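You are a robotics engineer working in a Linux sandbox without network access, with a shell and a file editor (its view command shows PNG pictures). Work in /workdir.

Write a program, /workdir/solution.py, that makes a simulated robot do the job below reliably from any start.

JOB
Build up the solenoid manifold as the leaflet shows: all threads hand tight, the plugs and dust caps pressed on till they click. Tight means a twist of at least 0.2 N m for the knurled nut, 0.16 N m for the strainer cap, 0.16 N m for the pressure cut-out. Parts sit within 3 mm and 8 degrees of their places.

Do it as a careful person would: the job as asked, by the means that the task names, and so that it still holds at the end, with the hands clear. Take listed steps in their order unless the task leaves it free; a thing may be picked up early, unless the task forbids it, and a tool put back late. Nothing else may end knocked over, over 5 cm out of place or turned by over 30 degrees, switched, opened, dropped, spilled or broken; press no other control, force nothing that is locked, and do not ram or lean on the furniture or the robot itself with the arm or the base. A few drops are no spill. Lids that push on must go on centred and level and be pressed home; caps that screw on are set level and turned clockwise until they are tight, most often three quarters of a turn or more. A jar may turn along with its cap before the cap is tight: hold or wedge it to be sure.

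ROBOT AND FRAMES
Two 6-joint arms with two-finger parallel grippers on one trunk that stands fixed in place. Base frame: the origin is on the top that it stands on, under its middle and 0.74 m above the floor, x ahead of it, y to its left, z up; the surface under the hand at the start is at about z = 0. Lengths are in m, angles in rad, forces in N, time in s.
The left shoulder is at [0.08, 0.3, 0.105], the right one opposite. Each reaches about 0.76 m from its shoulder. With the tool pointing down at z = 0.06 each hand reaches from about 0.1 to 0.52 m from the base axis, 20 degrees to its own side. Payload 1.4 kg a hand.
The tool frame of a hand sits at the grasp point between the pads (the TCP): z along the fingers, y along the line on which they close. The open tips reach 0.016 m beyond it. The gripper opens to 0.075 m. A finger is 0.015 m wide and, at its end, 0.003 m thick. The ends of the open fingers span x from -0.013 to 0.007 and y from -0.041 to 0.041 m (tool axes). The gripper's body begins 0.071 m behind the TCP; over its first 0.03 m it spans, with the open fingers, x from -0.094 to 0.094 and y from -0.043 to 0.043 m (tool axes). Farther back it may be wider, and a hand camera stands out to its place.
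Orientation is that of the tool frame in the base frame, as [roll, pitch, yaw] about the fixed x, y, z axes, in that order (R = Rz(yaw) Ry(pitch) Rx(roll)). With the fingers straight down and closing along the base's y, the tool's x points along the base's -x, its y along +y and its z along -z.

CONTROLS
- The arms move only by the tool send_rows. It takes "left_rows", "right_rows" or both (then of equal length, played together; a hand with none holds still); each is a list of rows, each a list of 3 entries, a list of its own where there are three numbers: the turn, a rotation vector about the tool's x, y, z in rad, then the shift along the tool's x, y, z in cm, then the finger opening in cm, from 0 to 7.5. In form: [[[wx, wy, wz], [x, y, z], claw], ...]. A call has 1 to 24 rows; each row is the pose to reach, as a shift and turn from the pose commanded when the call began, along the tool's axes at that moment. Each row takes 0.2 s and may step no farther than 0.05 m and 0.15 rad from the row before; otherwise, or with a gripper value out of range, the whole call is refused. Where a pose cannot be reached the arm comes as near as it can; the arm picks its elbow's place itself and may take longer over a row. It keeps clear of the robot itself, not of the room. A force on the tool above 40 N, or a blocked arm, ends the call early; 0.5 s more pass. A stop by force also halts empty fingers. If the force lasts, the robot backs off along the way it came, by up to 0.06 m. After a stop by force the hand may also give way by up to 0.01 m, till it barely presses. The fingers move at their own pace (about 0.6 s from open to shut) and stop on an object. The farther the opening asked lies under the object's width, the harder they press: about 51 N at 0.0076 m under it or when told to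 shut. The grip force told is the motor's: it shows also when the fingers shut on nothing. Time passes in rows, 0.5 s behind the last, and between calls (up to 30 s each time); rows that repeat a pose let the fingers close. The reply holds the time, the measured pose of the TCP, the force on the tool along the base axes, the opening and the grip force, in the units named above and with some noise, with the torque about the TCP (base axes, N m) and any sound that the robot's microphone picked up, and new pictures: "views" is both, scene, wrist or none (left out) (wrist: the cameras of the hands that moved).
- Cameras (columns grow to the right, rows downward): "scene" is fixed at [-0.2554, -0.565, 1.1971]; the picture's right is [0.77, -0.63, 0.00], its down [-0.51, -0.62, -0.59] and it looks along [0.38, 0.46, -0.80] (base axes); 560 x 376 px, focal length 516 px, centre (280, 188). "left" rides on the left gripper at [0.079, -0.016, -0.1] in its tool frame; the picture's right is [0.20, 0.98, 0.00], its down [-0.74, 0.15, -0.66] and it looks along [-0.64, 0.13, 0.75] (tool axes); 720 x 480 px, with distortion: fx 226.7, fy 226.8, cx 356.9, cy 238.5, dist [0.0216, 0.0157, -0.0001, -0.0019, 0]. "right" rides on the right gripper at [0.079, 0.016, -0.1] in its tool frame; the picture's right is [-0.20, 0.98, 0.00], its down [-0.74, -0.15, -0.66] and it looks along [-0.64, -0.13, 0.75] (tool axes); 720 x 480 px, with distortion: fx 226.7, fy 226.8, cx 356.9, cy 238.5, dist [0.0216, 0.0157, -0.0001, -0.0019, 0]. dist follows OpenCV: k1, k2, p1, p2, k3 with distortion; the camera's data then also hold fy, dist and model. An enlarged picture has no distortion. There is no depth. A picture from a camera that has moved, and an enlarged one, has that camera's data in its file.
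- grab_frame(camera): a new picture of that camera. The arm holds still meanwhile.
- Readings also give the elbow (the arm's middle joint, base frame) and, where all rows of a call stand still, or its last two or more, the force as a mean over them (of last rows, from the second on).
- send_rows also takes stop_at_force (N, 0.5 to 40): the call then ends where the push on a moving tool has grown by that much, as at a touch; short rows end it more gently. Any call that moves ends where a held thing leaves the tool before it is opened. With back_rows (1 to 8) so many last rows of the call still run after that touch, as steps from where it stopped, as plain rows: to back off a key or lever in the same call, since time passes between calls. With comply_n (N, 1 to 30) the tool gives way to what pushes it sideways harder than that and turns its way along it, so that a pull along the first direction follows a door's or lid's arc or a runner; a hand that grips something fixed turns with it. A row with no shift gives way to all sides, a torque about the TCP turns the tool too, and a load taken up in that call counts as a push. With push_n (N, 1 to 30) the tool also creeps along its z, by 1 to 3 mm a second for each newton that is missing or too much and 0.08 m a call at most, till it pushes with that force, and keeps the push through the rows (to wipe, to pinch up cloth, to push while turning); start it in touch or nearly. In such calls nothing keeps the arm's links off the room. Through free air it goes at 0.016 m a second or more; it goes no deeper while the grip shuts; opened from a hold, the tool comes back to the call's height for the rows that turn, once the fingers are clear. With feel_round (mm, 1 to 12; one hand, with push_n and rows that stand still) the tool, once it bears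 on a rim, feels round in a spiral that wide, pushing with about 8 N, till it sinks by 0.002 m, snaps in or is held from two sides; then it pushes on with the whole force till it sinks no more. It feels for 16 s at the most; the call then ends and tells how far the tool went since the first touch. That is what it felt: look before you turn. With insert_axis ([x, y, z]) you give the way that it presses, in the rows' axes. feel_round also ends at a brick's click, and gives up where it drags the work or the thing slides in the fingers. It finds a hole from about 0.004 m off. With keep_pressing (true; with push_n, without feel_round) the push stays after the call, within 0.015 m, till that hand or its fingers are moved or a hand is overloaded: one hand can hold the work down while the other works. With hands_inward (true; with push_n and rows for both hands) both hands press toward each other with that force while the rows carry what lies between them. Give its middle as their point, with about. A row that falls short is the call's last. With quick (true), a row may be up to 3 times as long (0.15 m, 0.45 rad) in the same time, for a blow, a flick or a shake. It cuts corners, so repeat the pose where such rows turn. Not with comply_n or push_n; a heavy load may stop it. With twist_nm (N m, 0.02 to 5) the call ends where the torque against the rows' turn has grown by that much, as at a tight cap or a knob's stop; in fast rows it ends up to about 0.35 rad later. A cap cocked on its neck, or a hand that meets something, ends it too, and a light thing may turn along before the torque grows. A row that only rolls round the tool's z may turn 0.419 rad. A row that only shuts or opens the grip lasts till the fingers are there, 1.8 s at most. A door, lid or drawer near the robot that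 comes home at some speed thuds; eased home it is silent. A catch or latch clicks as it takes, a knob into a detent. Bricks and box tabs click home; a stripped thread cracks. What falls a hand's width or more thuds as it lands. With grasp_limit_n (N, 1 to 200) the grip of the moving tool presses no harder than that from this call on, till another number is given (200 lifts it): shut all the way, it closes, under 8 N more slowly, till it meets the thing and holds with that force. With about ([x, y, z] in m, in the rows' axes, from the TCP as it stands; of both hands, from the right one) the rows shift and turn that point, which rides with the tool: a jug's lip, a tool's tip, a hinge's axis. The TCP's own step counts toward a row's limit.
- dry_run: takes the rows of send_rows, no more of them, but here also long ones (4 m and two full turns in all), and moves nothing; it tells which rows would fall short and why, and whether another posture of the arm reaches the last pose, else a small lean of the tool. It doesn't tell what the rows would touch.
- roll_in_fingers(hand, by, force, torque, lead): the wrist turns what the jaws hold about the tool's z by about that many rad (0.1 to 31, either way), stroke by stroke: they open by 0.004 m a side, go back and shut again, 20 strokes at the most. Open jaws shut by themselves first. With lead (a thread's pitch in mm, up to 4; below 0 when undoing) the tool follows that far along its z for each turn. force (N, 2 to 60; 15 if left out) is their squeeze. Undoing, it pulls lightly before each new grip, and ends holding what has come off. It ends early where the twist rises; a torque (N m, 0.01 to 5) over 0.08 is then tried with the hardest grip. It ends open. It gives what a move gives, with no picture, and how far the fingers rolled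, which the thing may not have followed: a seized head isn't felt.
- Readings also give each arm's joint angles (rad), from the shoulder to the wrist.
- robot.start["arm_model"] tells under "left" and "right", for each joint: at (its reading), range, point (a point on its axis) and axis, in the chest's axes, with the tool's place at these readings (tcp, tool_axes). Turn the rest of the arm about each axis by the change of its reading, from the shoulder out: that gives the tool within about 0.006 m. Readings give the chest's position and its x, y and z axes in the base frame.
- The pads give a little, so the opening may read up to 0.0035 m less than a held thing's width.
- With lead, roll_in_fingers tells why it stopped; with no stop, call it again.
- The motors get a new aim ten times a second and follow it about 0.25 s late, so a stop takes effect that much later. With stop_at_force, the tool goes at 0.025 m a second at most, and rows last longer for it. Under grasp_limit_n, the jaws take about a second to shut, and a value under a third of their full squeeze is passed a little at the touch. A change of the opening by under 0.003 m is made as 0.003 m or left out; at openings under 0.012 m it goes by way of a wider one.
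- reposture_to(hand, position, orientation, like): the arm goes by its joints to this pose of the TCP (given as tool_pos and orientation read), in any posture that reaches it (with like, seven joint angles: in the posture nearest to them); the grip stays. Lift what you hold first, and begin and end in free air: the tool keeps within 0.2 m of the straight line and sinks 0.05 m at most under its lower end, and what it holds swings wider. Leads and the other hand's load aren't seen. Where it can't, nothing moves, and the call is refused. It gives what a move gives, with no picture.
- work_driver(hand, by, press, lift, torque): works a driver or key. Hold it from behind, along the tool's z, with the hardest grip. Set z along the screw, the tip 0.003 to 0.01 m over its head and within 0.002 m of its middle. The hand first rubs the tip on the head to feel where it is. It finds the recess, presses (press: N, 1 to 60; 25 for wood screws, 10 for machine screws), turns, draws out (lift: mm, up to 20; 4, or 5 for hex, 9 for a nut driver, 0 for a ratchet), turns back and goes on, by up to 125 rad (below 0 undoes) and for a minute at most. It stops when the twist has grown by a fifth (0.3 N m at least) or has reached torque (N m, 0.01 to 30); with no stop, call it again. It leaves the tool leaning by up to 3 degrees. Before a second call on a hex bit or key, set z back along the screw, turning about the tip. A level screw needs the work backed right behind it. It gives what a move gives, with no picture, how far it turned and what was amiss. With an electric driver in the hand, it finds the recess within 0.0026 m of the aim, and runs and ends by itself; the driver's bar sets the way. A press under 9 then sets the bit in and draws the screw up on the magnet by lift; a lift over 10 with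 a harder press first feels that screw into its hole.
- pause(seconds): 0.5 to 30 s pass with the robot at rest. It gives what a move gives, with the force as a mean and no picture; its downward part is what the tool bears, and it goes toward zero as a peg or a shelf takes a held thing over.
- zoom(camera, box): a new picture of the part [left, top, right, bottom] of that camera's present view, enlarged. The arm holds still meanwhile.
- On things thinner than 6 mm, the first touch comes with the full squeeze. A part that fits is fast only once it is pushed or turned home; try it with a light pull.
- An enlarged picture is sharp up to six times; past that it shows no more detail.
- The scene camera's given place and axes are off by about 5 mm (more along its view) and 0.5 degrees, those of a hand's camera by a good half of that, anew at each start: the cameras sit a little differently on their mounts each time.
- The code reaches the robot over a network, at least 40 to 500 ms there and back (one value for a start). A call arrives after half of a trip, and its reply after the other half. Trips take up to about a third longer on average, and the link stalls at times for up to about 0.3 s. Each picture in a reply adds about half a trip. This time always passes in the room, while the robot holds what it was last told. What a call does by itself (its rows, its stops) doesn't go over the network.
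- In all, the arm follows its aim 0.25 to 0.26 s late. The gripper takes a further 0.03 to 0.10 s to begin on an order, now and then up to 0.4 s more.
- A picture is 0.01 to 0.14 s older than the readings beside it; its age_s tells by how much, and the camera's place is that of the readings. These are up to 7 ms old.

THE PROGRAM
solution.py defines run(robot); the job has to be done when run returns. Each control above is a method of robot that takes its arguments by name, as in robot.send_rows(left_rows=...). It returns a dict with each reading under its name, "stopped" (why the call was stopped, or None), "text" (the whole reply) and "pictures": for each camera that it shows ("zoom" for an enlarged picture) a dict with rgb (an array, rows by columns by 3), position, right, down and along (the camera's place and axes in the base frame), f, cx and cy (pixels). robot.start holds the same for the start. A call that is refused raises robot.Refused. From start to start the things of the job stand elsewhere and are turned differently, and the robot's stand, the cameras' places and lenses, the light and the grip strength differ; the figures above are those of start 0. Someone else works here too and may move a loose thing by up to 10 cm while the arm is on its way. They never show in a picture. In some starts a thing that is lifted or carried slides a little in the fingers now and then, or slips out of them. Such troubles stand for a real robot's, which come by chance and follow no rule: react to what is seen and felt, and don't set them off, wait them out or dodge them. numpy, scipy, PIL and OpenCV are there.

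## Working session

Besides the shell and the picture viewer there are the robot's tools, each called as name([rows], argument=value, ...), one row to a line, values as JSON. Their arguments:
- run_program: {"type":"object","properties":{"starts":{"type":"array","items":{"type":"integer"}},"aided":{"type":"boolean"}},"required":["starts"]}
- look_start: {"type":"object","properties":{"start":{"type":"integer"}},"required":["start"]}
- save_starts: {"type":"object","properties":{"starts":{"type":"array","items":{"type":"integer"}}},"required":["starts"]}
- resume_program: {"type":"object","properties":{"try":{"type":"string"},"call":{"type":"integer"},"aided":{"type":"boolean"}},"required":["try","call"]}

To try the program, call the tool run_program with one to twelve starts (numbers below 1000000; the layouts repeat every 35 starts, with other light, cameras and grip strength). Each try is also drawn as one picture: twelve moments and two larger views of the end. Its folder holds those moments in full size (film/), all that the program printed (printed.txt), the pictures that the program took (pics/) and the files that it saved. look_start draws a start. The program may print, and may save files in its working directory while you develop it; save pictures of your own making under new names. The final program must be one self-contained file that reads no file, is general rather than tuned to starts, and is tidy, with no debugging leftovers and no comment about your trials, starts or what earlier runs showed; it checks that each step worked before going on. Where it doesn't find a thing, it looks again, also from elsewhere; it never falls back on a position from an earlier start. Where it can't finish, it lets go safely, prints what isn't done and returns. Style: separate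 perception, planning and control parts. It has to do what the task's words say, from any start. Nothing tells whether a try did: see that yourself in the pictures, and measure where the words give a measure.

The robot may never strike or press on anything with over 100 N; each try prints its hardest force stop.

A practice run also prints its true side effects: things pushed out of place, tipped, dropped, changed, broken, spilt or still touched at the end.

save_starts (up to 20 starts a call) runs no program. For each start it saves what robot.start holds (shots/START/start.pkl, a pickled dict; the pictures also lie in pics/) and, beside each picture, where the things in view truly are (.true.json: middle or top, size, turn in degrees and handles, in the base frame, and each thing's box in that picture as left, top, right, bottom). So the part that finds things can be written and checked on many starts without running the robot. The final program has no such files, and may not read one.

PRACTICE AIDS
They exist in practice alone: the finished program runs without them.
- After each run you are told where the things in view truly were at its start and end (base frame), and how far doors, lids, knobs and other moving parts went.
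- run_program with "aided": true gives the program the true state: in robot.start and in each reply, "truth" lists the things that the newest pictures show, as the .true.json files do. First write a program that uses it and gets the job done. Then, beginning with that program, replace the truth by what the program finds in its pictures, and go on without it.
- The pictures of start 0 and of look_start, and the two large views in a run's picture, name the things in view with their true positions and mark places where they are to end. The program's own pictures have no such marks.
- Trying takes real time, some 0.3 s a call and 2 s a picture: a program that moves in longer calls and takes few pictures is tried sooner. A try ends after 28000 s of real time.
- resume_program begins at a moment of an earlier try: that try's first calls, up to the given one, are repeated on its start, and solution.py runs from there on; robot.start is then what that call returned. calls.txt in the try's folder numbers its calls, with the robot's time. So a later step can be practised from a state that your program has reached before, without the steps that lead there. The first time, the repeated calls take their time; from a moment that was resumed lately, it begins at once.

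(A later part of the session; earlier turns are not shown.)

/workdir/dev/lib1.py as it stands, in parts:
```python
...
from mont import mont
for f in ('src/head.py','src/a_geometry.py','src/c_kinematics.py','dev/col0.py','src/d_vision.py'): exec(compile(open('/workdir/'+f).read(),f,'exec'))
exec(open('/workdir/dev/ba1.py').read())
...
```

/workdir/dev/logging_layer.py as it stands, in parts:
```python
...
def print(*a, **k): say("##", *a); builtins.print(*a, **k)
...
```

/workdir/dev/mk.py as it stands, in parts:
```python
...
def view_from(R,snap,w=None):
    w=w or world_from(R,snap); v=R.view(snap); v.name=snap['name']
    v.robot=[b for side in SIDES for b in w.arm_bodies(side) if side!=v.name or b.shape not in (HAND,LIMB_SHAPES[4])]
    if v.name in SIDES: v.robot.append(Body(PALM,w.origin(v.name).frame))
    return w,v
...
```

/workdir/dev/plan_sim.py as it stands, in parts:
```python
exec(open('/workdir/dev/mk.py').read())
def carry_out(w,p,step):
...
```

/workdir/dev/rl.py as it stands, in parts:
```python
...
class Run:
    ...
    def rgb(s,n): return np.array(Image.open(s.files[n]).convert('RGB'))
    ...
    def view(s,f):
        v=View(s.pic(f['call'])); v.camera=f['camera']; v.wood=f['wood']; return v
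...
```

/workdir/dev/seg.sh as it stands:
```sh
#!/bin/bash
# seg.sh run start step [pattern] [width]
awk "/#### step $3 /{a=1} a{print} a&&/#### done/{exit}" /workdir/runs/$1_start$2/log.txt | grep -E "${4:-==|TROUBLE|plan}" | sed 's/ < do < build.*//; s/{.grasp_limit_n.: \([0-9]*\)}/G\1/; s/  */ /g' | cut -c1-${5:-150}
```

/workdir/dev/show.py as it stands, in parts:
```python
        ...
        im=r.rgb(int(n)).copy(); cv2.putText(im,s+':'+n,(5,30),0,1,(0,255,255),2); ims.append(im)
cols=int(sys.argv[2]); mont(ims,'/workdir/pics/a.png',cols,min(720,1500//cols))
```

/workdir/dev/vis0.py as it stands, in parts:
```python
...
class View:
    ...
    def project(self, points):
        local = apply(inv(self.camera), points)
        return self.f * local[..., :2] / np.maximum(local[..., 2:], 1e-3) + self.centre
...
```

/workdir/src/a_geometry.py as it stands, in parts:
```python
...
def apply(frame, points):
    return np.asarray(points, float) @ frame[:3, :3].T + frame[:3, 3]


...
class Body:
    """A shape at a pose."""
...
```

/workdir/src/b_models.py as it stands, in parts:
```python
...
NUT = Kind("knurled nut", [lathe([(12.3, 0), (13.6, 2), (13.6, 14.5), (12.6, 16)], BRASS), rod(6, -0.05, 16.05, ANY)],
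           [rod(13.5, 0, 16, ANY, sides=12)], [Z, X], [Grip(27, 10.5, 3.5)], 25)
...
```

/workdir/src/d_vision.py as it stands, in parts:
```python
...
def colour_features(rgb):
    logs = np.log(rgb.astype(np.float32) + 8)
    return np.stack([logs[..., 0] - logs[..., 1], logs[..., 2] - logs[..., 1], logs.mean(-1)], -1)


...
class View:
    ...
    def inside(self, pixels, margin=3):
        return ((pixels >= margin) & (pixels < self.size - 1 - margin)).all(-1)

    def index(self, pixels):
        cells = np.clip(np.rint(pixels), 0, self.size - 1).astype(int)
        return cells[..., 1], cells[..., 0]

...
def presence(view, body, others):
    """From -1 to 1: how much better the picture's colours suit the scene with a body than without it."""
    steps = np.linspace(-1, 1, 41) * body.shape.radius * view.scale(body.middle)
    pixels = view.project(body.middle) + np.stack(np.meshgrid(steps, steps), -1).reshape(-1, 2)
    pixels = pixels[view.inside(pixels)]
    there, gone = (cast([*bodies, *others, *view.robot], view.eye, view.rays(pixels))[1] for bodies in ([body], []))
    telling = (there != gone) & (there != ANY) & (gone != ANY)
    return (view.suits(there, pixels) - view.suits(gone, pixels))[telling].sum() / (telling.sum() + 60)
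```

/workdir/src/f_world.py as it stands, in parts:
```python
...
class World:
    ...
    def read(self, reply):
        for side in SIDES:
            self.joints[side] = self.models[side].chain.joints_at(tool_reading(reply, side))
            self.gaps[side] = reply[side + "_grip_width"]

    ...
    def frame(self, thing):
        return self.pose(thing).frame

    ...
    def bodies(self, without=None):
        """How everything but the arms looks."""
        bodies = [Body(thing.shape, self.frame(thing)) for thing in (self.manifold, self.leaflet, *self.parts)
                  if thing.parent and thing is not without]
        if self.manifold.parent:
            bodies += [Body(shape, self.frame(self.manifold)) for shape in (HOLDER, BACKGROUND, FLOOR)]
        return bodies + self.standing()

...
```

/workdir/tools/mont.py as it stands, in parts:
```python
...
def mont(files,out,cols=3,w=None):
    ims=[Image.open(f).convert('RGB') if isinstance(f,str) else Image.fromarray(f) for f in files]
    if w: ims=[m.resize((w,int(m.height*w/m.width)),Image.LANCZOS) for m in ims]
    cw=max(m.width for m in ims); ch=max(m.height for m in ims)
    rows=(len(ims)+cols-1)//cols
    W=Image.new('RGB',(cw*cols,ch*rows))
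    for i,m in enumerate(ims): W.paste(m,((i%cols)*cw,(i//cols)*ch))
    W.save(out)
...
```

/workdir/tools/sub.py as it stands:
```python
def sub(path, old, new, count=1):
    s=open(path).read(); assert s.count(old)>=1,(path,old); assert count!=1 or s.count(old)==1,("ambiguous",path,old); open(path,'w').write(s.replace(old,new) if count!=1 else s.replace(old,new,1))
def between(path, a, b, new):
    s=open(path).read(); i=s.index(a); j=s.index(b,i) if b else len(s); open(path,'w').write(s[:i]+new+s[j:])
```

```bash
cd /workdir && cat src/f_world.py; cat dev/rl.py dev/mk.py
```

```text
# =====================================================================================================================
# Perception: what is known of the bench, and how pictures add to it
# =====================================================================================================================

SIDES = ("left", "right")
KINDS = list(dict.fromkeys(step.kind for step in STEPS))


def other_side(side):
    return SIDES[side == "left"]


class Thing:
    """Something with a pose in the belief, relative to its parent: "bench", "manifold", a hand, or None if unknown.

    A part on the manifold knows the step that put it there, and one in a hand the grasp with which it was taken."""

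    def __init__(self, shape, kind=None):
        self.shape, self.kind, self.parent = shape, kind, None
        self.last_place = self.step = self.grasp = None


class World:
    """The robot's state and all things, as far as they have been found."""

    def __init__(self, start):
        self.belief = Belief()
        self.models = {side: ArmModel(self.belief, side, start) for side in SIDES}
        self.joints, self.gaps = {}, {}
        self.read(start)
        self.scene_camera = View(start["pictures"]["scene"]).camera
        self.belief.put("scene", self.scene_camera, spread_of(np.array([5, 5, 10]) * MM, 0.5 * DEG, self.scene_camera))
        self.manifold, self.leaflet = Thing(MANIFOLD), Thing(LEAFLET)
        self.parts = [Thing(step.kind.shape, step.kind) for step in STEPS]

    def read(self, reply):
        for side in SIDES:
            self.joints[side] = self.models[side].chain.joints_at(tool_reading(reply, side))
            self.gaps[side] = reply[side + "_grip_width"]

    def origin(self, parent):
        if parent in SIDES:
            return self.models[parent].tool(self.joints[parent])
        return self.pose(self.manifold) if parent == "manifold" else Uncertain(np.eye(4))

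    def pose(self, thing):
        return self.origin(thing.parent) @ self.belief.pose(thing)

    def frame(self, thing):
        return self.pose(thing).frame

    def middle(self, thing):
        return apply(self.frame(thing), thing.shape.middle)

    def put(self, thing, parent, frame, spread, step=None):
        """Says where a thing is, relative to its parent."""
        thing.parent, thing.step = parent, step
        self.belief.put(thing, frame, spread)

    def attach(self, part, hold):
        """Notes that a hand has gripped a part; the pads centre and square it."""
        deviation = self.origin(hold.side).inverse() @ self.pose(part) @ Uncertain(hold.spin @ hold.grasp.frame)
        free = np.array([1, 0, 1, 0, 1, 0])
        held = Uncertain(nudged(np.eye(4), free * difference(deviation.frame, np.eye(4))),
                         free[:, None] * deviation.slope) @ Uncertain(inv(hold.grasp.frame))
        part.parent, part.step, part.grasp = hold.side, None, hold.grasp
        self.belief.put(part, held.frame, grip_spread(held.frame, 0.7 * MM, 2 * DEG), held.slope)

    def sits_as(self, part, grasp, leeway=1.0):
        """Whether a held part sits in the hand much as a grasp has it."""
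        return (separation(self.belief.values[part], inv(grasp.frame)) / (3.5 * MM, 5 * DEG) < leeway).all()

    def mount(self, part, step, doubt):
        """Notes that a part is on a step's seat, with a doubt (m) about its height."""
        spread = spread_of([0.6 * MM, 0.6 * MM, doubt], np.array([1, 1, 0.3 if part.kind.turned else 3]) * DEG)
        self.put(part, "manifold", self.seat_on_manifold(step, step.seat), spread, step)

    def lose(self, part):
        part.last_place, part.parent, part.step = self.middle(part) * (1, 1, 0), None, None

    def held(self, side):
        return next((part for part in self.parts if part.parent == side), None)

    def mounted(self, step):
        return next((part for part in self.parts if part.step is step), None)

    def missing(self):
        return [part for part in self.parts if part.parent is None]

    def loose(self, place, within=np.inf):
        """The parts that lie on the bench within a distance of a place, the nearest first."""
        apart = {part: np.linalg.norm((self.middle(part) - place)[:2]) for part in self.parts if part.parent == "bench"}
        return sorted((part for part in apart if apart[part] < within), key=apart.get)

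    def seat_on_manifold(self, step, height):
        """The pose on the manifold of a part that is over its seat with its foot at a height (mm)."""
        base = np.eye(4)
        if step.base and self.mounted(step.base):
            coil = self.belief.values[self.mounted(step.base)]
            base = pose(coil[:3, 3] * (1, 1, 0), heading(coil[:, 0]) * Z)
        elif step.base:
            base = self.seat_on_manifold(step.base, 0)
        return base @ pose(np.array([*step.place, height]) * MM)

    def seat(self, step, height):
        return self.frame(self.manifold) @ self.seat_on_manifold(step, height)

    def standing(self, without=None):
        """The robot's parts that never move, without one side's pedestal if asked."""
        return [Body(MAST, np.eye(4)), *[Body(FOOT_PLATE, model.foot) for model in self.models.values()],
                *[Body(PEDESTAL, model.foot) for side, model in self.models.items() if side != without]]

    def arm_bodies(self, side, joints=None):
        model = self.models[side]
        links, tools = model.links((self.joints[side] if joints is None else joints)[None])
        return [*[Body(shape, links[0, link]) for link, shape in LIMB_SHAPES.items()], Body(HAND, tools[0]),
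                Body(finger_shape(round(self.gaps[side] / MM, 1)), tools[0])]

    def bodies(self, without=None):
        """How everything but the arms looks."""
        bodies = [Body(thing.shape, self.frame(thing)) for thing in (self.manifold, self.leaflet, *self.parts)
                  if thing.parent and thing is not without]
        if self.manifold.parent:
            bodies += [Body(shape, self.frame(self.manifold)) for shape in (HOLDER, BACKGROUND, FLOOR)]
        return bodies + self.standing()

    def hulls(self, side=None, without=None):
        """The room that the parts take up, without what one hand holds."""
        return [Body(part.kind.hull, self.frame(part)) for part in self.parts
                if part.parent not in (None, side) and part is not without]

    def fixtures(self):
        """The room that the manifold and what stands round it take up."""
        if not self.manifold.parent:
            return [Body(UNEXPLORED, np.eye(4))]
        frame = self.frame(self.manifold)
        leaflet = (LEAFLET_HULL, self.frame(self.leaflet)) if self.leaflet.parent else (LEAFLET_ROOM, frame @ LEAFLET_PLACE)
        return [Body(*leaflet), *[Body(shape, frame) for shape in (MANIFOLD, HOLDER, BACKGROUND)]]

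    def obstacles(self, side, without=None, parked=False):
        """What an arm has to keep clear of, with the other arm where it is or where it parks."""
        return [*self.hulls(side, without), *self.fixtures(), *self.standing(side),
                *self.arm_bodies(other_side(side), PARKED if parked else None)]

    def tool_doubt(self, side):
        """The standard deviation (m) of where a hand is among the things."""
        tool = self.pose(self.manifold).inverse() @ self.origin(side) if self.manifold.parent else self.origin(side)
        return np.sqrt(np.trace(self.belief.spread(tool)[:3, :3]))


def model_error(view, frame, shape):
    """The covariance of the error that an imperfect model leaves in a fit: mostly along the line of sight."""
    offset = apply(frame, shape.middle) - frame[:3, 3]
    sight = frame[:3, 3] + offset - view.eye
    share, turn = (0.008, 0.8 * DEG) if shape.radius < 0.06 else (0.0015, 0.08 * DEG)
    across = 0.1 * MM + 0.2 / view.scale(view.eye + sight)
    return spread_of([across, across, across + share * np.linalg.norm(sight)], turn,
                     pose(turn=turn_between(Z, unit(sight))), offset)


def resting_spread(frame, kind, shift=30 * MM, turn=20 * DEG, flat=True):
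    """The covariance of the pose of a part that rests on a level surface, or leans on something if not flat."""
    rise, tilt = (0.3 * MM, 0.3 * DEG) if flat else (2 * MM, 14 * DEG)
    turns = [tilt, tilt, turn]
    if kind.turned:
        turns[2 if abs(frame[2, 2]) > 0.7 else 0] = 0.3 * DEG
    return spread_of([shift, shift, rise], turns, pose(turn=heading(frame[:, 2]) * Z), frame[:3, :3] @ kind.hull.middle)


def grip_spread(frame, shift, turn):
    """The covariance of the pose of a part in the hand, which can slide and swivel between the pads."""
    return spread_of([shift, 0.15 * MM, shift], [0.5 * DEG, turn, 0.5 * DEG], about=TIP / 2 * Z - frame[:3, 3])


def resting_frames(kind, place, rests, pace=15):
    """The poses in which a part can rest at a place."""
    return [pose(place, yaw * DEG * Z) @ rest for rest in rests
            for yaw in ([0] if kind.turned and abs(rest[2, 2]) > 0.99 else range(0, 360, pace))]


class Eyes:
    """Takes pictures and brings what they show into the belief."""

    def __init__(self, robot, world):
        self.robot, self.world, self.belief = robot, world, world.belief
        self.lenses = {name: View(picture) for name, picture in robot.start["pictures"].items()}

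    def camera(self, name, joints=None):
        if name == "scene":
            return self.belief.pose("scene")
        return self.world.models[name].camera(self.world.joints[name] if joints is None else joints)

    def take(self, name, point=None, span=None):
        """A picture from a camera: all that it sees, or a span (m) about a point."""
        lens = self.lenses[name]
        lens.camera, centre, size = self.camera(name).frame, lens.size / 2, lens.size * 1.0
        if point is not None:
            size *= np.clip(span * lens.scale(point) / size[0], 1 / 6, 1)
            centre = np.clip(lens.project(point), size / 2, lens.size - size / 2)
        return self.zoom(name, centre - size / 2, centre + size / 2)

    def tiles(self, name, count):
        """Enlarged pictures, count by count, that cover all that a camera sees."""
        size = self.lenses[name].size / count
        return [self.zoom(name, size * cell, size * cell + size) for cell in itertools.product(range(count), repeat=2)]

    def zoom(self, name, low, high):
        reply = self.robot.zoom(camera=name, box=[round(float(edge), 3) for edge in (*low, *high)])
        return self.adopt(name, reply["pictures"]["zoom"])

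    def adopt(self, name, picture):
        view = View(picture)
        view.name, view.joints = name, None
        if name == "scene":
            view.aim = inv(self.world.scene_camera) @ view.camera
        else:
            model = self.world.models[name]
            view.joints = self.world.joints[name]
            view.aim = inv(model.chain.forward(view.joints) @ model.mount) @ view.camera
            model.forget(view.joints)
        self.refresh(view)
        view.weigh_wood(self.world.bodies(), self.lenses[name].wood)
        self.lenses[name].wood = 0.7 * self.lenses[name].wood + 0.3 * view.wood
        return view

    def viewpoint(self, view):
        return self.camera(view.name, view.joints) @ Uncertain(view.aim)

    def refresh(self, view):
        view.camera = self.viewpoint(view).frame
        view.robot = [body for side in SIDES for body in self.world.arm_bodies(side)
                      if side != view.name or body.shape not in (HAND, LIMB_SHAPES[4])]
        if view.name in SIDES:
            view.robot.append(Body(PALM, self.world.origin(view.name).frame))

    def expectation(self, view, locate):
        """A function that gives a pose as it would appear if the view's camera were where it is now thought to be."""
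        camera = Uncertain(view.camera)
        return lambda: camera @ (self.viewpoint(view).inverse() @ locate())

    def doubt(self, view, thing):
        """How far (m) from its expected place a thing may appear."""
        spread = self.belief.spread(self.expectation(view, lambda: self.world.pose(thing))())
        return 3 * np.sqrt(np.trace(spread[:3, :3]))

    def measure(self, view, shape, locate, others, least, starts=(None,), retries=0):
        """Fits a shape to the view near the pose that locate() gives, and takes that in if it fits well enough."""
        self.refresh(view)
        predict = self.expectation(view, locate)
        body = Body(shape, predict().frame)
        floor = model_error(view, body.frame, shape)
        spread = self.belief.spread(predict()) + floor
        reach = np.clip(2.5 * np.sqrt(np.trace(spread[:3, :3])) * view.scale(body.middle), 6, 50)
        best = best_fit(view, body, others, spread, reach, least + 0.1, starts, retries)
        step = difference(best.frame, body.frame)
        surprise = step @ np.linalg.solve(spread, step)
        self.note(view, shape, best, step, surprise)
        if best.quality < least or best.count < 30 or surprise > 40:
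            return False
        soften = np.linalg.inv(np.eye(6) + best.information @ floor)
        self.belief.observe(predict, best.frame, soften @ best.information, soften @ np.linalg.solve(spread, step))
        self.refresh(view)
        return True

    def note(self, *what):
        pass

    def measure_thing(self, view, thing, least=0.4, **options):
        return self.measure(view, thing.shape, lambda: self.world.pose(thing), self.world.bodies(thing), least, **options)

    def measure_fingers(self, view):
        """Learns how a hand's camera sits from the fingers in its picture."""
        shape, side = finger_shape(round(self.world.gaps[view.name] / MM, 1)), view.name
        self.refresh(view)
        return self.measure(view, shape, lambda: self.world.origin(side), [], 0.45, retries=5)

    def find_manifold(self, view):
        """Looks for the manifold anywhere that it can stand before the robot."""
        matches = []
        for y in (-0.2, 0, 0.2):
            frames = [pose((0.35, y, 0), yaw * DEG * Z) for yaw in range(-120, -59, 5)]
            if view.inside(view.project(frames[0][:3, 3]), -40):
                matches += match(view, MANIFOLD, frames, self.world.bodies(), 0.13)[:2]
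        for found in sorted(matches, key=lambda found: -found.gain)[:3]:
            self.world.put(self.world.manifold, "bench", found.frame, spread_of([0.03, 0.03, 0], [0, 0, 6 * DEG]))
            if self.measure_thing(view, self.world.manifold, 0.45, starts=[None, found.frame], retries=4):
                return True
            self.world.manifold.parent = None
        return False

    def find_leaflet(self, view):
        world = self.world
        world.put(world.leaflet, "manifold", LEAFLET_PLACE, spread_of([60 * MM, 15 * MM, 4 * MM], [DEG, 0, 3 * DEG]))
        frame = world.frame(world.leaflet)
        starts = [frame @ pose((x * MM, y * MM, 0)) for x in range(-90, 91, 30) for y in (-10, 10)]
        if not self.measure_thing(view, world.leaflet, 0.5, starts=starts):
            world.leaflet.parent = None
        return world.leaflet.parent is not None
exec(open('/workdir/dev/lib2.py').read())
from PIL import Image
class Run:
    def __init__(s,d):
        s.d=d=glob.glob('/workdir/runs/'+d+'*')[0] if not os.path.isdir(d) else d
        s.rec=pickle.load(open(d+'/rec.pkl','rb')); s.calls=s.rec['calls']; s.fits=s.rec['fits']
        z=sorted(glob.glob(d+'/pics/*_zoom.png'),key=lambda f:int(os.path.basename(f).split('_')[0])); n=[i+1 for i,c in enumerate(s.calls) if c[0]=='zoom']
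        s.files=dict(zip(n,z)); assert not z or len(n)<=len(z),(len(n),len(z))
    def rgb(s,n): return np.array(Image.open(s.files[n]).convert('RGB'))
    def pic(s,n): return dict(s.calls[n-1][3]['zoom'],rgb=s.rgb(n))
    def view(s,f):
        v=View(s.pic(f['call'])); v.camera=f['camera']; v.wood=f['wood']; return v
    def sheet(s,ns,out,cols=3,w=480):
        ims=[]
        for n in ns:
            im=s.rgb(n).copy(); cv2.putText(im,str(n),(5,30),0,1,(0,255,255),2); ims.append(im)
        mont(ims,out,cols,w)
SHAPES={k.name:k.shape for k in KINDS}; SHAPES.update(manifold=MANIFOLD,leaflet=LEAFLET)
exec(open('/workdir/dev/rl.py').read())
KB={k.name:k for k in KINDS}
def world_from(R,snap):
    w=World(R.rec['start'])
    w.joints.update(snap.get('all_joints') or snap['joints']); w.gaps.update(snap['gaps'])
    for k,v in snap['values'].items(): w.belief.values[k]=v.copy()
    w.belief.covariance*=0.003
    tiny=spread_of(1*MM,0.5*DEG)
    for name,parent,f in snap['things']:
        t=w.manifold if name=='manifold' else w.leaflet if name=='leaflet' else next(p for p in w.missing() if p.kind.name==name)
        w.put(t,parent,inv(w.origin(parent).frame)@f,tiny)
        if parent in SIDES: t.grasp=t.kind.grasps[0]
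        if parent=='manifold' and t.kind:
            t.step=min((s for s in STEPS if s.kind is t.kind),key=lambda s:np.linalg.norm(w.seat(s,s.seat)[:3,3]-f[:3,3]))
    return w
def view_from(R,snap,w=None):
    w=w or world_from(R,snap); v=R.view(snap); v.name=snap['name']
    v.robot=[b for side in SIDES for b in w.arm_bodies(side) if side!=v.name or b.shape not in (HAND,LIMB_SHAPES[4])]
    if v.name in SIDES: v.robot.append(Body(PALM,w.origin(v.name).frame))
    return w,v
def snap_at(R,call): return next(s for s in R.rec['snaps'] if s['call']==call)
def hold_s(h): return "%s(%.3f %.3f) t%d o%.0f c%.1f" % (h.side[0], *h.tool[:2, 3], np.arccos(-h.tool[2, 2].clip(-1, 1)) / DEG * np.sign(h.tool[2, 0]), (h.opening - h.grasp.width) * 500, h.cost) + (" s%.1f" % h.stroke if h.stroke else "")
PAL={WOOD:(200,165,110),DARK:(30,30,30),SLATE:(80,80,90),LIGHT:(215,215,215),STEEL:(150,150,150),BRASS:(190,150,40),COPPER:(200,110,60),RED:(200,30,30),GREEN:(30,130,60),BLUE:(40,60,200),ANY:(120,60,140)}
def draw(bodies,centre,span=0.25,n=360,eye=None):
    """a ray-cast picture of bodies, from above unless an eye is given"""
    centre=np.asarray(centre,float); eye=centre+np.array([-1e-3,0,1.5]) if eye is None else np.asarray(eye,float)
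    a=unit(centre-eye); r=unit(np.cross(a,Z)); d=np.cross(a,r); g=np.linspace(-span/2,span/2,n)
    rays=unit((centre+g[None,:,None]*r+g[:,None,None]*d-eye).reshape(-1,3)); dep=np.full(len(rays),np.inf); im=np.full((len(rays),3),235.)*(1,0.9,0.75)
    for b in bodies:
        F=inv(b.frame); e=apply(F,eye); rr=rays@F[:3,:3].T
        for s in b.shape.solids:
            k,t,f=s.hit(e,rr); m=t<dep[k]; k,t,f=k[m],t[m],f[m]; dep[k]=t
            im[k]=np.array(PAL[s.colour])*(0.65+0.35*np.abs((s.normals[f]@b.frame[:3,:3].T)@unit(np.array([-.4,.3,.8]))))[:,None]
    im=im.reshape(n,n,3); D=np.minimum(dep,9).reshape(n,n); edge=(np.abs(np.diff(D,axis=0,prepend=D[:1]))>0.004)|(np.abs(np.diff(D,axis=1,prepend=D[:,:1]))>0.004); im[edge]*=0.4
    return im.astype(np.uint8)
def stage_world(d,stage='inspected'):
    R=Run(d); return world_from(R,pickle.load(open(R.d+'/stages.pkl','rb'))[stage])
def why(w,p,step=None,top=6):
    """for the hopeful holds at the part's place (or seat): what is nearest"""
    r=Router(w,p)
    if step: r.add([seat_station(w,step)])
    st=r.stations[-1]; rows=[]
    names={id(MANIFOLD):'manifold',id(HOLDER):'holder',id(LEAFLET_HULL):'leaflet',id(MAST):'mast',id(PEDESTAL):'pedestal',id(FOOT_PLATE):'foot',**{id(k.hull):k.name for k in KINDS}}
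    for arm in range(2):
        sp=r.spaces[arm]; tools,costs=r.hopeful_costs(st,arm,np.arange(len(r.grasps)))
        for g,s in np.argwhere(np.isfinite(costs)):
            J=sp.model.inverse(np.array([shifted(tools[g,s],h*Z) for h in np.linspace(0,st.lift,5)]))[0]; op=r.grasps[g].width+6*MM
            ab,ap=sp.distances(J,op,False,0.012); rows.append((min(ap.min(),0.02),arm,g,s,ab.min(),J,op,tools[g,s]))
    rows.sort(key=lambda x:-x[0]); print(p.kind.name,(w.middle(p)/MM).round(),'hopeful',len(rows))
    for ap,arm,g,s,ab,J,op,t in rows[:top]:
        sp=r.spaces[arm]; O=sp.obstacles; res=[]
        for b in [None]+O:
            sp.obstacles=[b] if b else []; d=sp.distances(J,op,False,0.012)[1]; res.append((d.min(),names.get(id(b.shape),'arm') if b else 'self',int(d.argmin())))
        sp.obstacles=O; best=min(res,key=lambda x:x[0]+(x[1]!='self')*1e-6)
        print('  ',SIDES[arm][0],'w%.0f'%(r.grasps[g].width/MM),'tilt %.0f'%(np.arccos(-t[2,2])/DEG*np.sign(t[2,0])),'J',J[0].round(2),'apart %.1f above %.1f'%(ap/MM,ab/MM),best[1:])
    return rows
def part_at(w,p): return w.loose(np.r_[p,0]*MM)[0]
```

```bash
cd /workdir && cat > /tmp/rv.py <<'E'
exec(open('/workdir/dev/mk.py').read())
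ims=[]
for s in (3,4,5,8,9,12):
    R=Run('027_start%d'%s if False else '/workdir/runs/027_start%d'%s)
    L=open(R.d+'/log.txt').read().split('\n')
    i=next(k for k,l in enumerate(L) if 'presence knurled nut' in l and float(l.split()[-1])<-0.2)
    call=int([l for l in L[:i] if 'zoom' in l][-1].split(']')[0][1:])
    im=R.rgb(call).copy(); cv2.putText(im,'%d:%d'%(s,call),(5,30),0,1,(0,255,255),2); ims.append(im)
mont(ims,'/workdir/pics/a.png',3,520)
E
python3 /tmp/rv.py
```

```text
(no output)
```

View /workdir/pics/a.png

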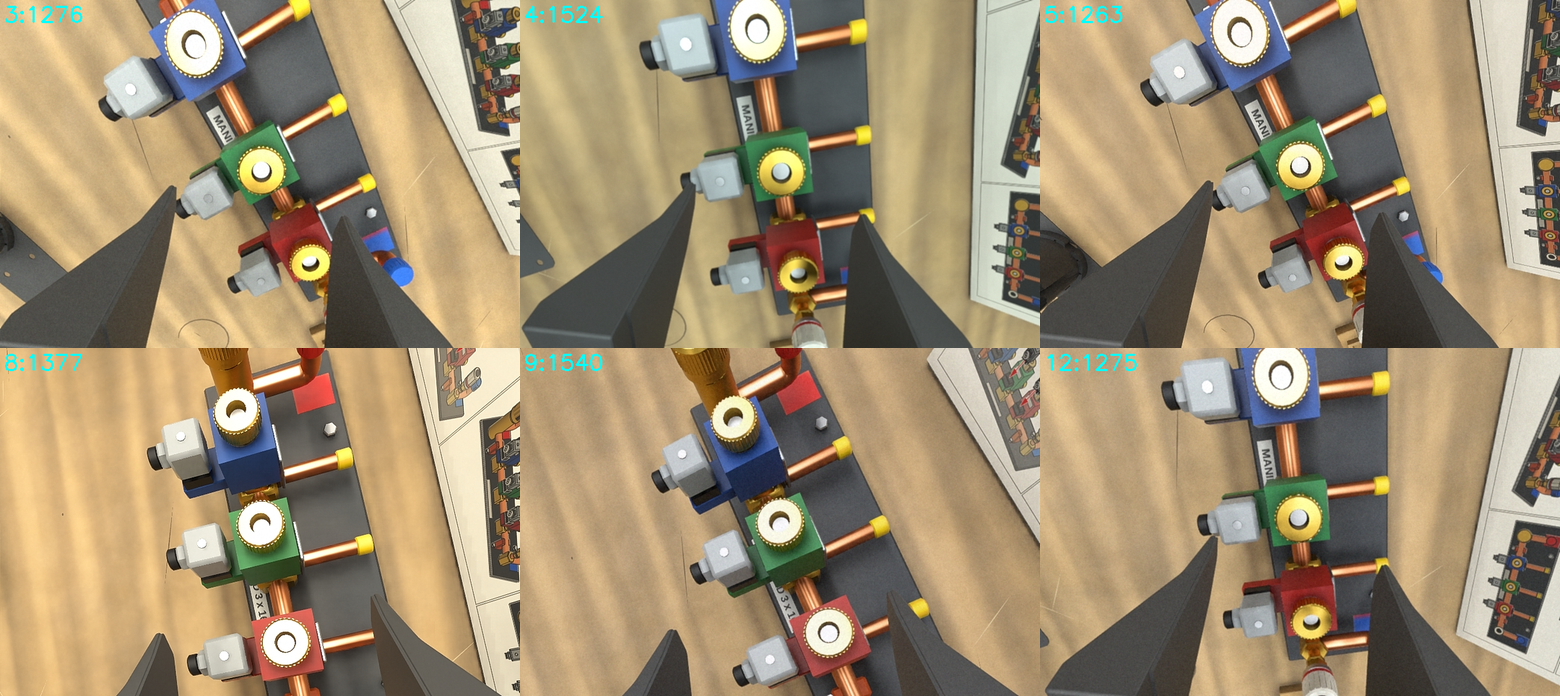

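```bash
cd /workdir && sed -n 1,22p src/b_models.py | cut -c1-150; cat > /tmp/rv2.py <<'E'
exec(open('/workdir/dev/mk.py').read())
for s in (3,4,5,8,9,12):
    R=Run('/workdir/runs/027_start%d'%s)
    L=open(R.d+'/log.txt').read().split('\n')
    i=next(k for k,l in enumerate(L) if 'presence knurled nut' in l and float(l.split()[-1])<-0.2)
    call=int([l for l in L[:i] if 'zoom' in l][-1].split(']')[0][1:])
    f=[f for f in R.fits if f['call']==call and f['shape']=='knurled nut'][0]
    w,v=view_from(R,f)
    out=[]
    for p in w.parts:
        if p.kind is NUT and p.parent:
            a=np.linspace(0,6.28,12); pts=apply(w.frame(p),np.c_[0.0095*np.cos(a),0.0095*np.sin(a),np.full(12,0.016)])
            px=v.tone[v.index(v.project(pts))]
            out.append('%s %s p%.2f'%(np.median(px,0).round(),(np.median(colour_features(px),0)-v.wood).round(2),presence(v,Body(p.shape,w.frame(p)),w.bodies(p))))
    print(s,' | '.join(out))
E
python3 /tmp/rv2.py
```

```text
# =====================================================================================================================
# Models: the parts, the fixtures and the robot, with sizes in millimetres
# =====================================================================================================================

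WOOD, DARK, SLATE, LIGHT, STEEL, BRASS, COPPER, RED, GREEN, BLUE, ANY = range(11)

# Share, mean and spread of (log red/green, log blue/green, log brightness), relative to the bench's wood.
COLOUR_MODES = {
    WOOD: [(0.9, (0, 0, -0.05), (0.04, 0.06, 0.22)), (0.1, (-0.02, 0.03, -0.5), (0.04, 0.07, 0.25))],
    DARK: [(0.8, (-0.15, 0.27, -1.2), (0.06, 0.08, 0.45)), (0.2, (-0.05, 0.12, -1.7), (0.1, 0.12, 0.4))],
    SLATE: [(1, (-0.14, 0.27, -0.75), (0.06, 0.08, 0.35))],
    LIGHT: [(0.6, (-0.17, 0.26, 0.2), (0.05, 0.07, 0.25)), (0.4, (-0.14, 0.23, -0.5), (0.06, 0.08, 0.35))],
    STEEL: [(0.7, (0, 0.04, -0.55), (0.07, 0.12, 0.35)), (0.3, (-0.16, 0.27, 0), (0.05, 0.07, 0.4))],
    BRASS: [(0.9, (0.1, -0.65, -0.7), (0.12, 0.22, 0.55)), (0.1, (-0.21, -0.15, 0.35), (0.05, 0.22, 0.2))],
    COPPER: [(1, (0.38, -0.18, -0.5), (0.2, 0.17, 0.45))],
    RED: [(1, (1.1, 0.2, -0.85), (0.24, 0.13, 0.45))],
    GREEN: [(1, (-0.9, -0.28, -1.0), (0.3, 0.18, 0.5))],
    BLUE: [(1, (-0.62, 0.85, -0.65), (0.18, 0.16, 0.5))],
}

TOOL_DOWN = np.diag([-1.0, 1.0, -1.0])
TIP = 16 * MM
3 [254. 254. 253.] [-0.15  0.31  0.39] p-0.38 | [254. 251. 106.] [-0.14 -0.51  0.11] p0.65 | [254. 249. 103.] [-0.13 -0.53  0.1 ] p0.74
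4 [217. 189.  75.] [ 0.03 -0.57 -0.03] p0.74 | [239. 211.  84.] [ 0.02 -0.57  0.07] p0.76 | [255. 255. 240.] [-0.1   0.24  0.49] p-0.34
5 [253. 250. 244.] [-0.14  0.25  0.43] p-0.37 | [252. 239. 134.] [-0.1  -0.28  0.23] p0.47 | [252. 234. 124.] [-0.08 -0.33  0.2 ] p0.62
8 [255. 255. 250.] [-0.19  0.34  0.4 ] p0.07 | [255. 255. 255.] [-0.19  0.35  0.4 ] p-0.37 | [255. 255. 255.] [-0.19  0.35  0.4 ] p-0.03
9 [247. 247. 226.] [-0.16  0.18  0.44] p-0.26 | [248. 247. 212.] [-0.16  0.11  0.42] p0.21 | [247. 247. 226.] [-0.16  0.18  0.44] p0.07
12 [248. 215.  97.] [-0.01 -0.49  0.11] p0.68 | [240. 205.  87.] [ 0.01 -0.54  0.05] p0.77 | [254. 254. 242.] [-0.15  0.22  0.46] p-0.44
```

```bash
cd /workdir && python3 - <<'E'
exec(open('tools/sub.py').read())
sub('src/d_vision.py','''    """From -1 to 1: how much better the picture's colours suit the scene with a body than without it."""''','''    """From -1 to 1: how much better the picture's colours, glare aside, suit the scene with a body than without it."""''')
sub('src/d_vision.py','''    pixels = pixels[view.inside(pixels)]
    there''','''    pixels = pixels[view.inside(pixels) & (view.tone[view.index(pixels)][:, :2].min(1) < 238)]
    there''')
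E
dev/seg.sh 027 0 8 . 170 | head -120
```

```text
#### step 8 seal ring 857s
 plan seal ring cpu 0.3 l(0.377 0.495) t0 o9 c1.3 | l(0.322 0.096) t0 o4 c0.8
== inspect seal ring [377.1 495.4 4. ] 857s
[439 863s] send l 14 G50 gap 74.6 g 0.1 F [-2.6, -1.9, -0.4] T [-0.01, -0.01, -0.01] 
 arrive [ 2. -8. 21. -10. 0. 4.] cpu 0.1
[440] zoom left
 cand 440 [377. 495.] seal ring up [0. 0. 1.] m306 q0.78 cpu 0.2
 fit left seal ring q0.79 n197 s0.1 | -0.0 0.0 -0.1 -0.1 0.2 -0.1
 plan seal ring cpu 0.2 l(0.376 0.496) t0 o9 c0.6 | l(0.322 0.096) t0 o4 c0.9
== grasp seal ring [376.2 496.2 4. ] 863s
[441 865s] send l 2 G50 gap 41.4 g 0.0 F [-1.1, -1.7, -0.2] T [-0.01, 0.04, 0.04] 
 arrive [ 3. -4. 11. -3. 0. 4.] cpu 0.0
[442] zoom left
 fit left seal ring q0.73 n230 s0.7 | -0.1 0.1 0.1 -0.0 0.2 -0.1
[443 867s] send l 6 gap 41.4 g 0.0 F [0.4, 0.2, 1.0] T [0.0, 0.05, 0.03] 
 miss 0.4 -0.9 1.1 0.1 -0.2 0.1
[444] zoom left
 fit left seal ring q0.67 n229 s1.1 | -0.1 -0.3 -0.4 0.1 0.0 -0.1
[445 869s] send l 3 gap 41.4 g 0.1 F [0.3, 0.2, 0.6] T [0.0, 0.01, 0.04] 
 miss -0.2 0.3 0.5 0.0 -0.2 0.1
[446 870s] send l 4 gap 41.4 g 0.2 F [0.6, -0.6, 0.8] T [0.0, 0.02, -0.01] 
 miss 0.2 0.7 1.4 0.0 0.1 0.0
[447 872s] send l 4 gap 41.4 g 0.0 F [-0.2, 0.2, 0.4] T [-0.04, 0.02, -0.01] 
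 miss -0.0 -0.1 -0.6 0.0 0.1 0.0
[448 874s] send l 1 G8 gap 23.7 g 0.0 F [-1.5, -1.1, -0.1] T [0.01, 0.03, 0.04] 
[449 875s] send l 1 G8 gap 23.7 g 0.0 F [-2.1, -1.4, -0.7] T [0.03, 0.01, 0.02] 
[450 876s] send l 1 G8 gap 23.7 g 0.0 F [-1.1, -0.6, -0.2] T [0.01, -0.03, 0.01] 
[451 877s] send l 1 G8 gap 23.7 g 0.1 F [-1.8, -1.7, 0.3] T [0.05, -0.01, 0.01] 
[452 879s] send l 6 gap 23.7 g 0.0 F [0.4, -0.6, -0.5] T [-0.02, -0.02, 0.0] 
 miss -0.7 0.0 -7.7 -0.5 0.8 -0.1
[453 880s] send l 1 G8 gap 23.7 g 0.0 F [0.3, -0.6, -1.5] T [0.03, -0.02, 0.01] 
[454 881s] send l 1 G8 gap 23.7 g 0.1 F [-0.7, -0.7, -0.2] T [0.02, -0.04, 0.04] 
[455 882s] send l 1 G8 gap 23.7 g 0.0 F [-1.1, -0.2, -1.1] T [0.01, 0.0, 0.04] 
[456 882s] send l 1 G8 gap 23.7 g 0.1 F [-1.6, 0.1, -1.0] T [0.0, -0.05, 0.04] 
 plan seal ring cpu 0.1 l(0.321 0.096) t0 o4 c0.9
== carry seal ring [375. 496.6 41.2] 882s
[457 886s] send l 15 gap 23.7 g 0.1 F [-2.6, 1.5, -1.7] T [-0.04, -0.01, -0.04] 
 arrive [-1. -4. 8. -5. -0. 4.] cpu 0.3
[458] zoom left
 fit left manifold q0.73 n1407 s0.2 | 0.1 -0.5 0.1 -0.1 -0.0 -0.1
[459] zoom left
 fit left manifold q0.67 n1280 s0.2 | -0.2 -0.1 0.0 -0.0 0.0 -0.0
 fit left seal ring q0.08 n150 s0.1 | -0.2 0.0 -0.0 0.1 0.6 -0.1
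 fit left seal ring q0.10 n162 s0.7 | -2.9 0.3 -1.8 0.0 0.3 0.0
!! TROUBLE the seal ring is not to be seen in the hand < carry < bring
[460 890s] send l 1 G8 gap 23.7 g 0.1 F [-1.5, 2.0, -1.1] T [-0.02, 0.0, -0.01] 
[461 890s] send l 1 G8 gap 23.7 g 0.0 F [-2.4, 2.2, -1.1] T [0.01, -0.01, -0.03] 
[462 891s] send l 1 G8 gap 23.7 g 0.1 F [-2.3, 1.5, -1.4] T [-0.01, 0.01, 0.02] 
[463 892s] send l 1 G8 gap 23.7 g 0.1 F [-1.3, 2.2, -1.0] T [-0.05, -0.05, -0.02] 
 plan seal ring cpu 0.1 l(0.321 0.096) t0 o4 c0.8
== carry seal ring [321.3 96.2 118.6] 892s
[464 894s] send l 2 gap 23.7 g 0.1 F [-1.6, 0.9, -0.4] T [-0.02, 0.0, -0.01] 
 arrive [-1. -2. 4. -3. 0. 3.] cpu 0.0
[465] zoom left
 fit left manifold q0.75 n1420 s0.1 | 0.0 0.1 0.0 0.0 -0.0 -0.0
[466] zoom left
 fit left manifold q0.67 n1283 s0.2 | -0.1 0.0 0.0 -0.0 0.0 -0.0
 fit left seal ring q0.05 n152 s1.5 | 4.9 -0.6 1.4 -0.3 -2.1 0.1
 fit left seal ring q0.12 n169 s4.9 | -4.1 0.4 -6.5 1.1 10.8 -0.0
!! TROUBLE the seal ring is not to be seen in the hand < carry < bring
== clear seal ring [321.7 95.7 119.1] 894s
[467 897s] send l 1 G8 gap 23.7 g 0.1 F [-1.4, 1.6, -1.5] T [-0.02, -0.02, -0.01] 
[468 898s] send l 1 G8 gap 23.7 g 0.0 F [-0.8, 1.5, -1.9] T [-0.01, -0.01, 0.01] 
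[469 898s] send l 1 G8 gap 23.7 g 0.1 F [-1.5, 1.0, -1.1] T [-0.02, -0.01, 0.03] 
[470 899s] send l 1 G8 gap 23.7 g 0.0 F [-2.0, 1.1, -0.9] T [-0.01, -0.01, 0.01] 
 plan seal ring cpu 0.8 l(0.228 0.171) t0 o9 c1.6
== carry seal ring [321.7 95.7 119.1] 899s
[471 903s] send l 10 gap 23.7 g 0.1 F [2.3, -0.5, 0.7] T [0.02, -0.02, 0.06] 
 arrive [ 3. 11. -12. 8. 0. 12.] cpu 0.1
[472] zoom left
 fit left seal ring q0.01 n147 s1.6 | 2.9 -2.9 3.0 -0.8 -0.8 -0.0
 fit left seal ring q0.10 n145 s10.7 | 6.1 -6.0 10.2 -3.4 -3.6 -0.0
== set_down seal ring [228. 169.5 50.8] 903s
[473 907s] send l 9 gap 23.7 g 0.1 F [0.0, -0.1, 1.3] T [-0.03, 0.03, 0.0] 
 miss 0.1 -0.7 1.5 -0.1 -0.2 0.2
[474 909s] send l 6 gap 23.7 g 0.1 F [0.2, -0.2, 4.1] T [0.09, -0.03, 0.0] 
 miss 1.0 -0.9 1.9 -0.1 -0.2 -0.0
[475 910s] send l 1 gap 40.5 g 0.1 F [-2.7, -0.4, 4.3] T [-0.04, -0.06, 0.01] 
[476 912s] send l 7 gap 40.6 g 0.0 F [0.6, 0.8, -0.5] T [-0.03, 0.0, 0.0] 
 miss -0.2 1.3 -4.4 0.5 0.4 -0.5
 plan seal ring cpu 1.0 l(0.228 0.171) t0 o9 c0.7 | l(0.322 0.096) t0 o4 c1.6
== inspect seal ring [228. 171. 4.] 912s
[477 914s] send l 4 G50 gap 74.7 g 0.0 F [0.5, -0.4, 0.5] T [-0.01, 0.03, 0.03] 
 arrive [-4. 9. -0. -3. -6. 3.] cpu 0.1
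[478] zoom left
 cand 478 [228. 171.] seal ring up [0. 0. 1.] m-0 q0.00 cpu 0.1
!! TROUBLE the seal ring is not where it was < inspect < bring
== search {} ['seal ring']
[479 917s] send l 5 G50 gap 74.7 g 0.1 F [1.2, 0.3, -1.2] T [-0.05, 0.02, 0.0] 
 arrive [-4. 2. 16. -8. -5. -1.] cpu 0.1
[480] zoom left
[481 922s] send l 19 gap 74.7 g 0.2 F [-0.7, -2.6, -2.5] T [0.0, 0.0, -0.03] 
 arrive [17. -6. 10. -1. 6. 2.] cpu 0.1
[482] zoom scene
[483] zoom scene
[484] zoom scene
[485] zoom scene
[486] zoom scene
[487] zoom scene
[488] zoom scene
[489] zoom scene
[490] zoom scene
[491] zoom scene
 cand 491 [369. 483.] seal ring up [0. 0. 1.] m314 q0.90 cpu 0.3
[492] zoom scene
 cand 492 [ 303. -117.] coil plug up [1. 0. 0.] m577 q0.25 cpu 4.7
[493] zoom scene
 cand 493 [330. 219.] seal ring up [1. 0. 0.] m35 q0.00 cpu 0.1
[494] zoom scene
 cand 494 [321. 150.] seal ring up [1. 0. 0.] m33 q0.00 cpu 0.1
 fit scene seal ring q0.93 n106 s0.0 | 0.5 0.9 -1.0 0.1 -0.1 0.0
== searched; missing []
 plan seal ring cpu 0.5 l(0.377 0.496) t0 o9 c1.3 | l(0.322 0.095) t0 o4 c1.6
== inspect seal ring [376.8 495.5 4. ] 922s
[495 934s] send l 8 G50 gap 74.7 g 0.0 F [-2.6, -1.1, 0.4] T [0.01, -0.03, 0.05] 
 arrive [-2. -3. 1. 1. 3. 6.] cpu 0.0
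[496] zoom left
 cand 496 [377. 496.] seal ring up [0. 0. 1.] m316 q0.78 cpu 0.2
 fit left seal ring q0.78 n199 s0.1 | 0.0 0.0 0.2 -0.1 0.2 -0.1
 plan seal ring cpu 0.5 l(0.377 0.496) t0 o9 c0.7 | l(0.321 0.096) t0 o4 c1.6
```

```bash
cd /workdir && for r in runs/027_start* ; do echo -n "$(basename $r): "; grep "'grasp_limit_n': 8}" $r/log.txt | sed 's/.*send \(.\) .*gap \([0-9.]*\) g \([0-9.]*\).*/\1\2\/\3/' | uniq | tr '\n' ' ' | cut -c1-330; echo; done; echo; for r in runs/026_start* runs/025_start* runs/024_start{1,2,3,7,8,9,10,11,12,13} ; do echo -n "$(basename $r): "; awk '/#### step [678] /{a=1} a{print} /#### done/{a=0}' $r/log.txt | grep -E "send . 1 \{'grasp_limit_n': [0-9]+\}"  | sed "s/.*send \(.\) .*: \([0-9]*\)} gap \([0-9.]*\) g \([0-9.]*\).*/G\2:\1\3\/\4/" | uniq | tr '\n' ' ' | cut -c1-230; echo; done
```

```text
027_start0: l22.2/1.8 l22.2/1.6 l22.2/1.3 l22.2/1.8 l23.7/0.0 l23.7/0.1 l23.7/0.0 l23.7/0.1 l23.7/0.0 l23.7/0.1 l23.7/0.0 l23.7/0.1 l23.7/0.0 l23.7/0.1 l23.7/0.0 l21.0/3.7 l21.0/3.8 l21.0/3.7 l22.2/48.7 l23.0/0.5 l22.6/2.6 

027_start1: l21.3/4.7 l21.6/5.4 l21.6/5.2 l21.3/3.7 l21.3/4.7 

027_start12: l21.4/4.8 l21.6/4.9 l21.6/5.1 l22.6/11.5 l22.6/10.9 l22.4/1.8 l22.4/2.7 l22.4/1.2 l22.4/1.0 l19.6/35.9 l22.4/0.0 l23.2/0.5 l22.4/0.0 l22.8/2.6 l22.8/2.8 

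027_start13: l22.0/3.9 l21.6/3.5 l21.6/4.2 l21.6/4.7 l21.6/4.2 l24.0/10.9 l24.0/10.2 l23.2/0.1 l20.8/3.1 l23.6/0.1 l22.8/2.1 l22.8/2.5 l21.6/3.6 l21.6/4.0 

027_start2: l22.6/2.9 l22.4/2.5 l22.8/1.8 l21.6/4.2 l21.6/4.1 

027_start3: l22.1/2.9 l22.4/1.9 l22.4/1.7 l22.4/1.9 l23.8/0.1 l24.1/0.1 l24.1/0.0 l24.1/0.1 l24.1/0.0 l24.1/0.1 l24.1/0.0 l24.1/0.1 l24.1/0.0 l21.8/2.4 l22.1/2.4 

027_start4: l22.0/5.4 l22.0/5.5 l22.0/5.0 l22.3/3.2 l21.4/5.5 l21.1/4.5 

027_start5: l22.4/2.8 l21.9/3.6 l23.0/0.7 l23.0/0.9 

027_start6: r21.1/4.3 r21.1/4.0 r21.1/3.9 r22.6/11.9 r22.6/12.4 r22.6/12.1 r22.8/0.5 r22.6/1.0 r22.9/2.2 r23.1/2.8 r22.6/3.5 r22.6/3.0 

027_start7: r22.9/1.5 r22.9/1.8 r21.2/3.0 r21.2/2.9 r21.2/3.6 r21.2/3.4 

027_start8: l22.2/0.6 l22.2/1.8 r21.9/3.7 r21.9/3.8 l24.0/0.0 l24.0/0.1 l24.0/0.2 l24.0/0.0 l24.0/0.1 l22.8/1.0 l22.8/1.2 r21.9/2.7 r21.9/2.6 

027_start9: l22.4/1.6 l22.4/2.0 r21.5/4.4 r21.5/4.7 l21.1/3.3 l21.1/3.6 r21.1/2.8 r21.1/3.3 


026_start0: G5:l21.1/4.4 G5:l21.1/4.1 

026_start13: G30:l37.6/30.2 G30:l37.6/30.3 G5:l20.4/6.0 G5:l20.4/5.9 G5:l20.4/5.3 G5:l22.8/6.5 G5:l22.8/7.2 G5:l22.8/6.2 G5:l22.8/6.3 G5:l22.8/6.4 G5:l22.8/6.7 G5:l22.8/6.4 G5:l22.8/6.8 G5:l22.8/6.2 G5:l22.8/6.9 G5:l22.8/6.4 G5:l22.8/6.7 G5:l2

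026_start2: G5:l20.4/5.3 G5:l20.6/4.9 G5:l20.6/5.4 G5:l23.4/7.9 G5:l23.4/7.4 

026_start8: G5:l20.1/4.0 G5:l20.1/4.1 G5:l20.1/4.9 

025_start7: 
024_start1: 
024_start2: 
024_start3: 
024_start7: 
024_start8: 
024_start9: 
024_start10: 
024_start11: 
024_start12: 
024_start13: 
```

```bash
cd /workdir && cat > solution.py <<'E'
def run(robot):
    side = "left"
    def go(o, **k):
        r = robot.send_rows(**{side + "_rows": [[[0, 0, 0], [0, 0, 0], o]]}, **k)
        return "%.1f/%.1f" % (r[side + "_grip_width"] * 1000, r[side + "_finger_force"])
    for G in (1.5, 2, 3, 4):
        out = []
        for rep in range(3):
            out.append(" ".join(go(0, grasp_limit_n=G) for _ in range(3)))
            go(3.4, grasp_limit_n=50)
        print(G, " | ".join(out))
    print([(go(2.26, grasp_limit_n=8), go(2.8))[0] for _ in range(8)])
E
grep -n "grasp_limit_n': 8}" runs/027_start3/log.txt | head -3 | cut -c1-80; sed -n 445,449p runs/027_start0/calls.txt | cut -c1-150
```

```text
895:[401 806s] send l 1 {'grasp_limit_n': 8} gap 22.1 g 2.9 F [1.7, 1.8, 1.2] T 
898:[403 809s] send l 1 {'grasp_limit_n': 8} gap 22.1 g 2.9 F [0.0, 0.8, -1.2] T
973:[432 862s] send l 1 {'grasp_limit_n': 8} gap 22.4 g 1.9 F [-6.3, -3.6, -0.5]
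445 868.9 s send_rows
446 870.4 s send_rows
447 872.0 s send_rows
448 874.1 s send_rows
449 875.0 s send_rows
```

resume_program(try="027_start0", call=447)

```text
start 0: the program ran to its end; ended at 946 s after 64 calls; force stops 0; side effects: none; picture: runs/029_start0/film.png
truly, at the start (base frame, m): seal ring middle [0.221, 0.168, 0.004], turned 94.0 degrees; valve coil middle [0.174, 0.244, 0.02], turned -83.0 degrees; seal ring middle [0.328, 0.429, 0.004], turned 26.0 degrees; valve coil middle [0.252, 0.263, 0.02], turned 174.0 degrees; seal ring middle [0.377, 0.496, 0.004], turned 117.0 degrees; valve coil middle [0.451, 0.272, 0.02], turned -176.0 degrees; mesh strainer middle [0.502, 0.408, 0.024], turned 157.0 degrees; knurled nut middle [0.087, 0.135, 0.008], turned 127.0 degrees; coil plug middle [0.244, 0.093, 0.013], turned -1.0 degrees; knurled nut middle [0.145, 0.039, 0.008], turned -115.0 degrees; coil plug middle [0.357, 0.045, 0.021], turned 24.0 degrees; knurled nut middle [0.457, 0.031, 0.008], turned 108.0 degrees; coil plug middle [0.181, -0.092, 0.013], turned 8.0 degrees; strainer cap middle [0.275, 0.642, 0.014], turned -152.0 degrees; pressure cut-out middle [0.227, -0.3, 0.013], turned -18.0 degrees; dust cap middle [0.458, 0.095, 0.008], turned -158.0 degrees
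truly, at the end (base frame, m): seal ring middle [0.338, 0.239, 0.052], turned 132.0 degrees; valve coil middle [0.174, 0.244, 0.02], turned -83.0 degrees; seal ring middle [0.33, 0.167, 0.052], turned -8.0 degrees; valve coil middle [0.252, 0.263, 0.02], turned 174.0 degrees; seal ring middle [0.375, 0.499, 0.004], turned 120.0 degrees; valve coil middle [0.451, 0.272, 0.02], turned -176.0 degrees; knurled nut middle [0.087, 0.135, 0.008], turned 127.0 degrees; coil plug middle [0.244, 0.093, 0.013], turned -1.0 degrees; knurled nut middle [0.145, 0.039, 0.008], turned -115.0 degrees; coil plug middle [0.398, -0.122, 0.013], turned -15.0 degrees; knurled nut middle [0.457, 0.031, 0.008], turned 108.0 degrees; coil plug middle [0.181, -0.092, 0.013], turned 8.0 degrees; strainer cap middle [0.346, 0.314, 0.092], turned -166.0 degrees; pressure cut-out middle [0.313, 0.02, 0.088], turned 25.0 degrees; dust cap middle [0.408, 0.307, 0.064], turned 150.0 degrees; dust cap middle [0.375, 0.013, 0.064], turned 136.0 degrees
1.5 21.1/2.2 21.3/2.5 21.3/2.2 | 22.2/1.1 22.2/1.2 22.2/0.6 | 22.6/0.9 22.6/1.2 22.6/0.8
2 22.7/2.4 22.7/2.9 22.7/2.8 | 21.4/3.2 21.4/3.5 21.4/2.0 | 20.3/4.6 20.3/5.1 20.3/4.5
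3 20.3/4.5 20.3/4.8 20.3/4.6 | 19.8/5.9 19.8/6.2 19.8/5.8 | 21.4/2.7 21.4/2.4 21.4/2.6
4 20.6/4.8 20.6/3.7 20.6/4.5 | 21.1/2.9 21.1/3.2 21.1/3.3 | 19.8/5.6 19.8/5.8 19.8/6.6
['23.8/0.0', '23.8/0.1', '22.1/1.7', '24.2/0.0', '22.2/1.3', '24.3/0.1', '22.7/1.0', '22.1/1.7']
```

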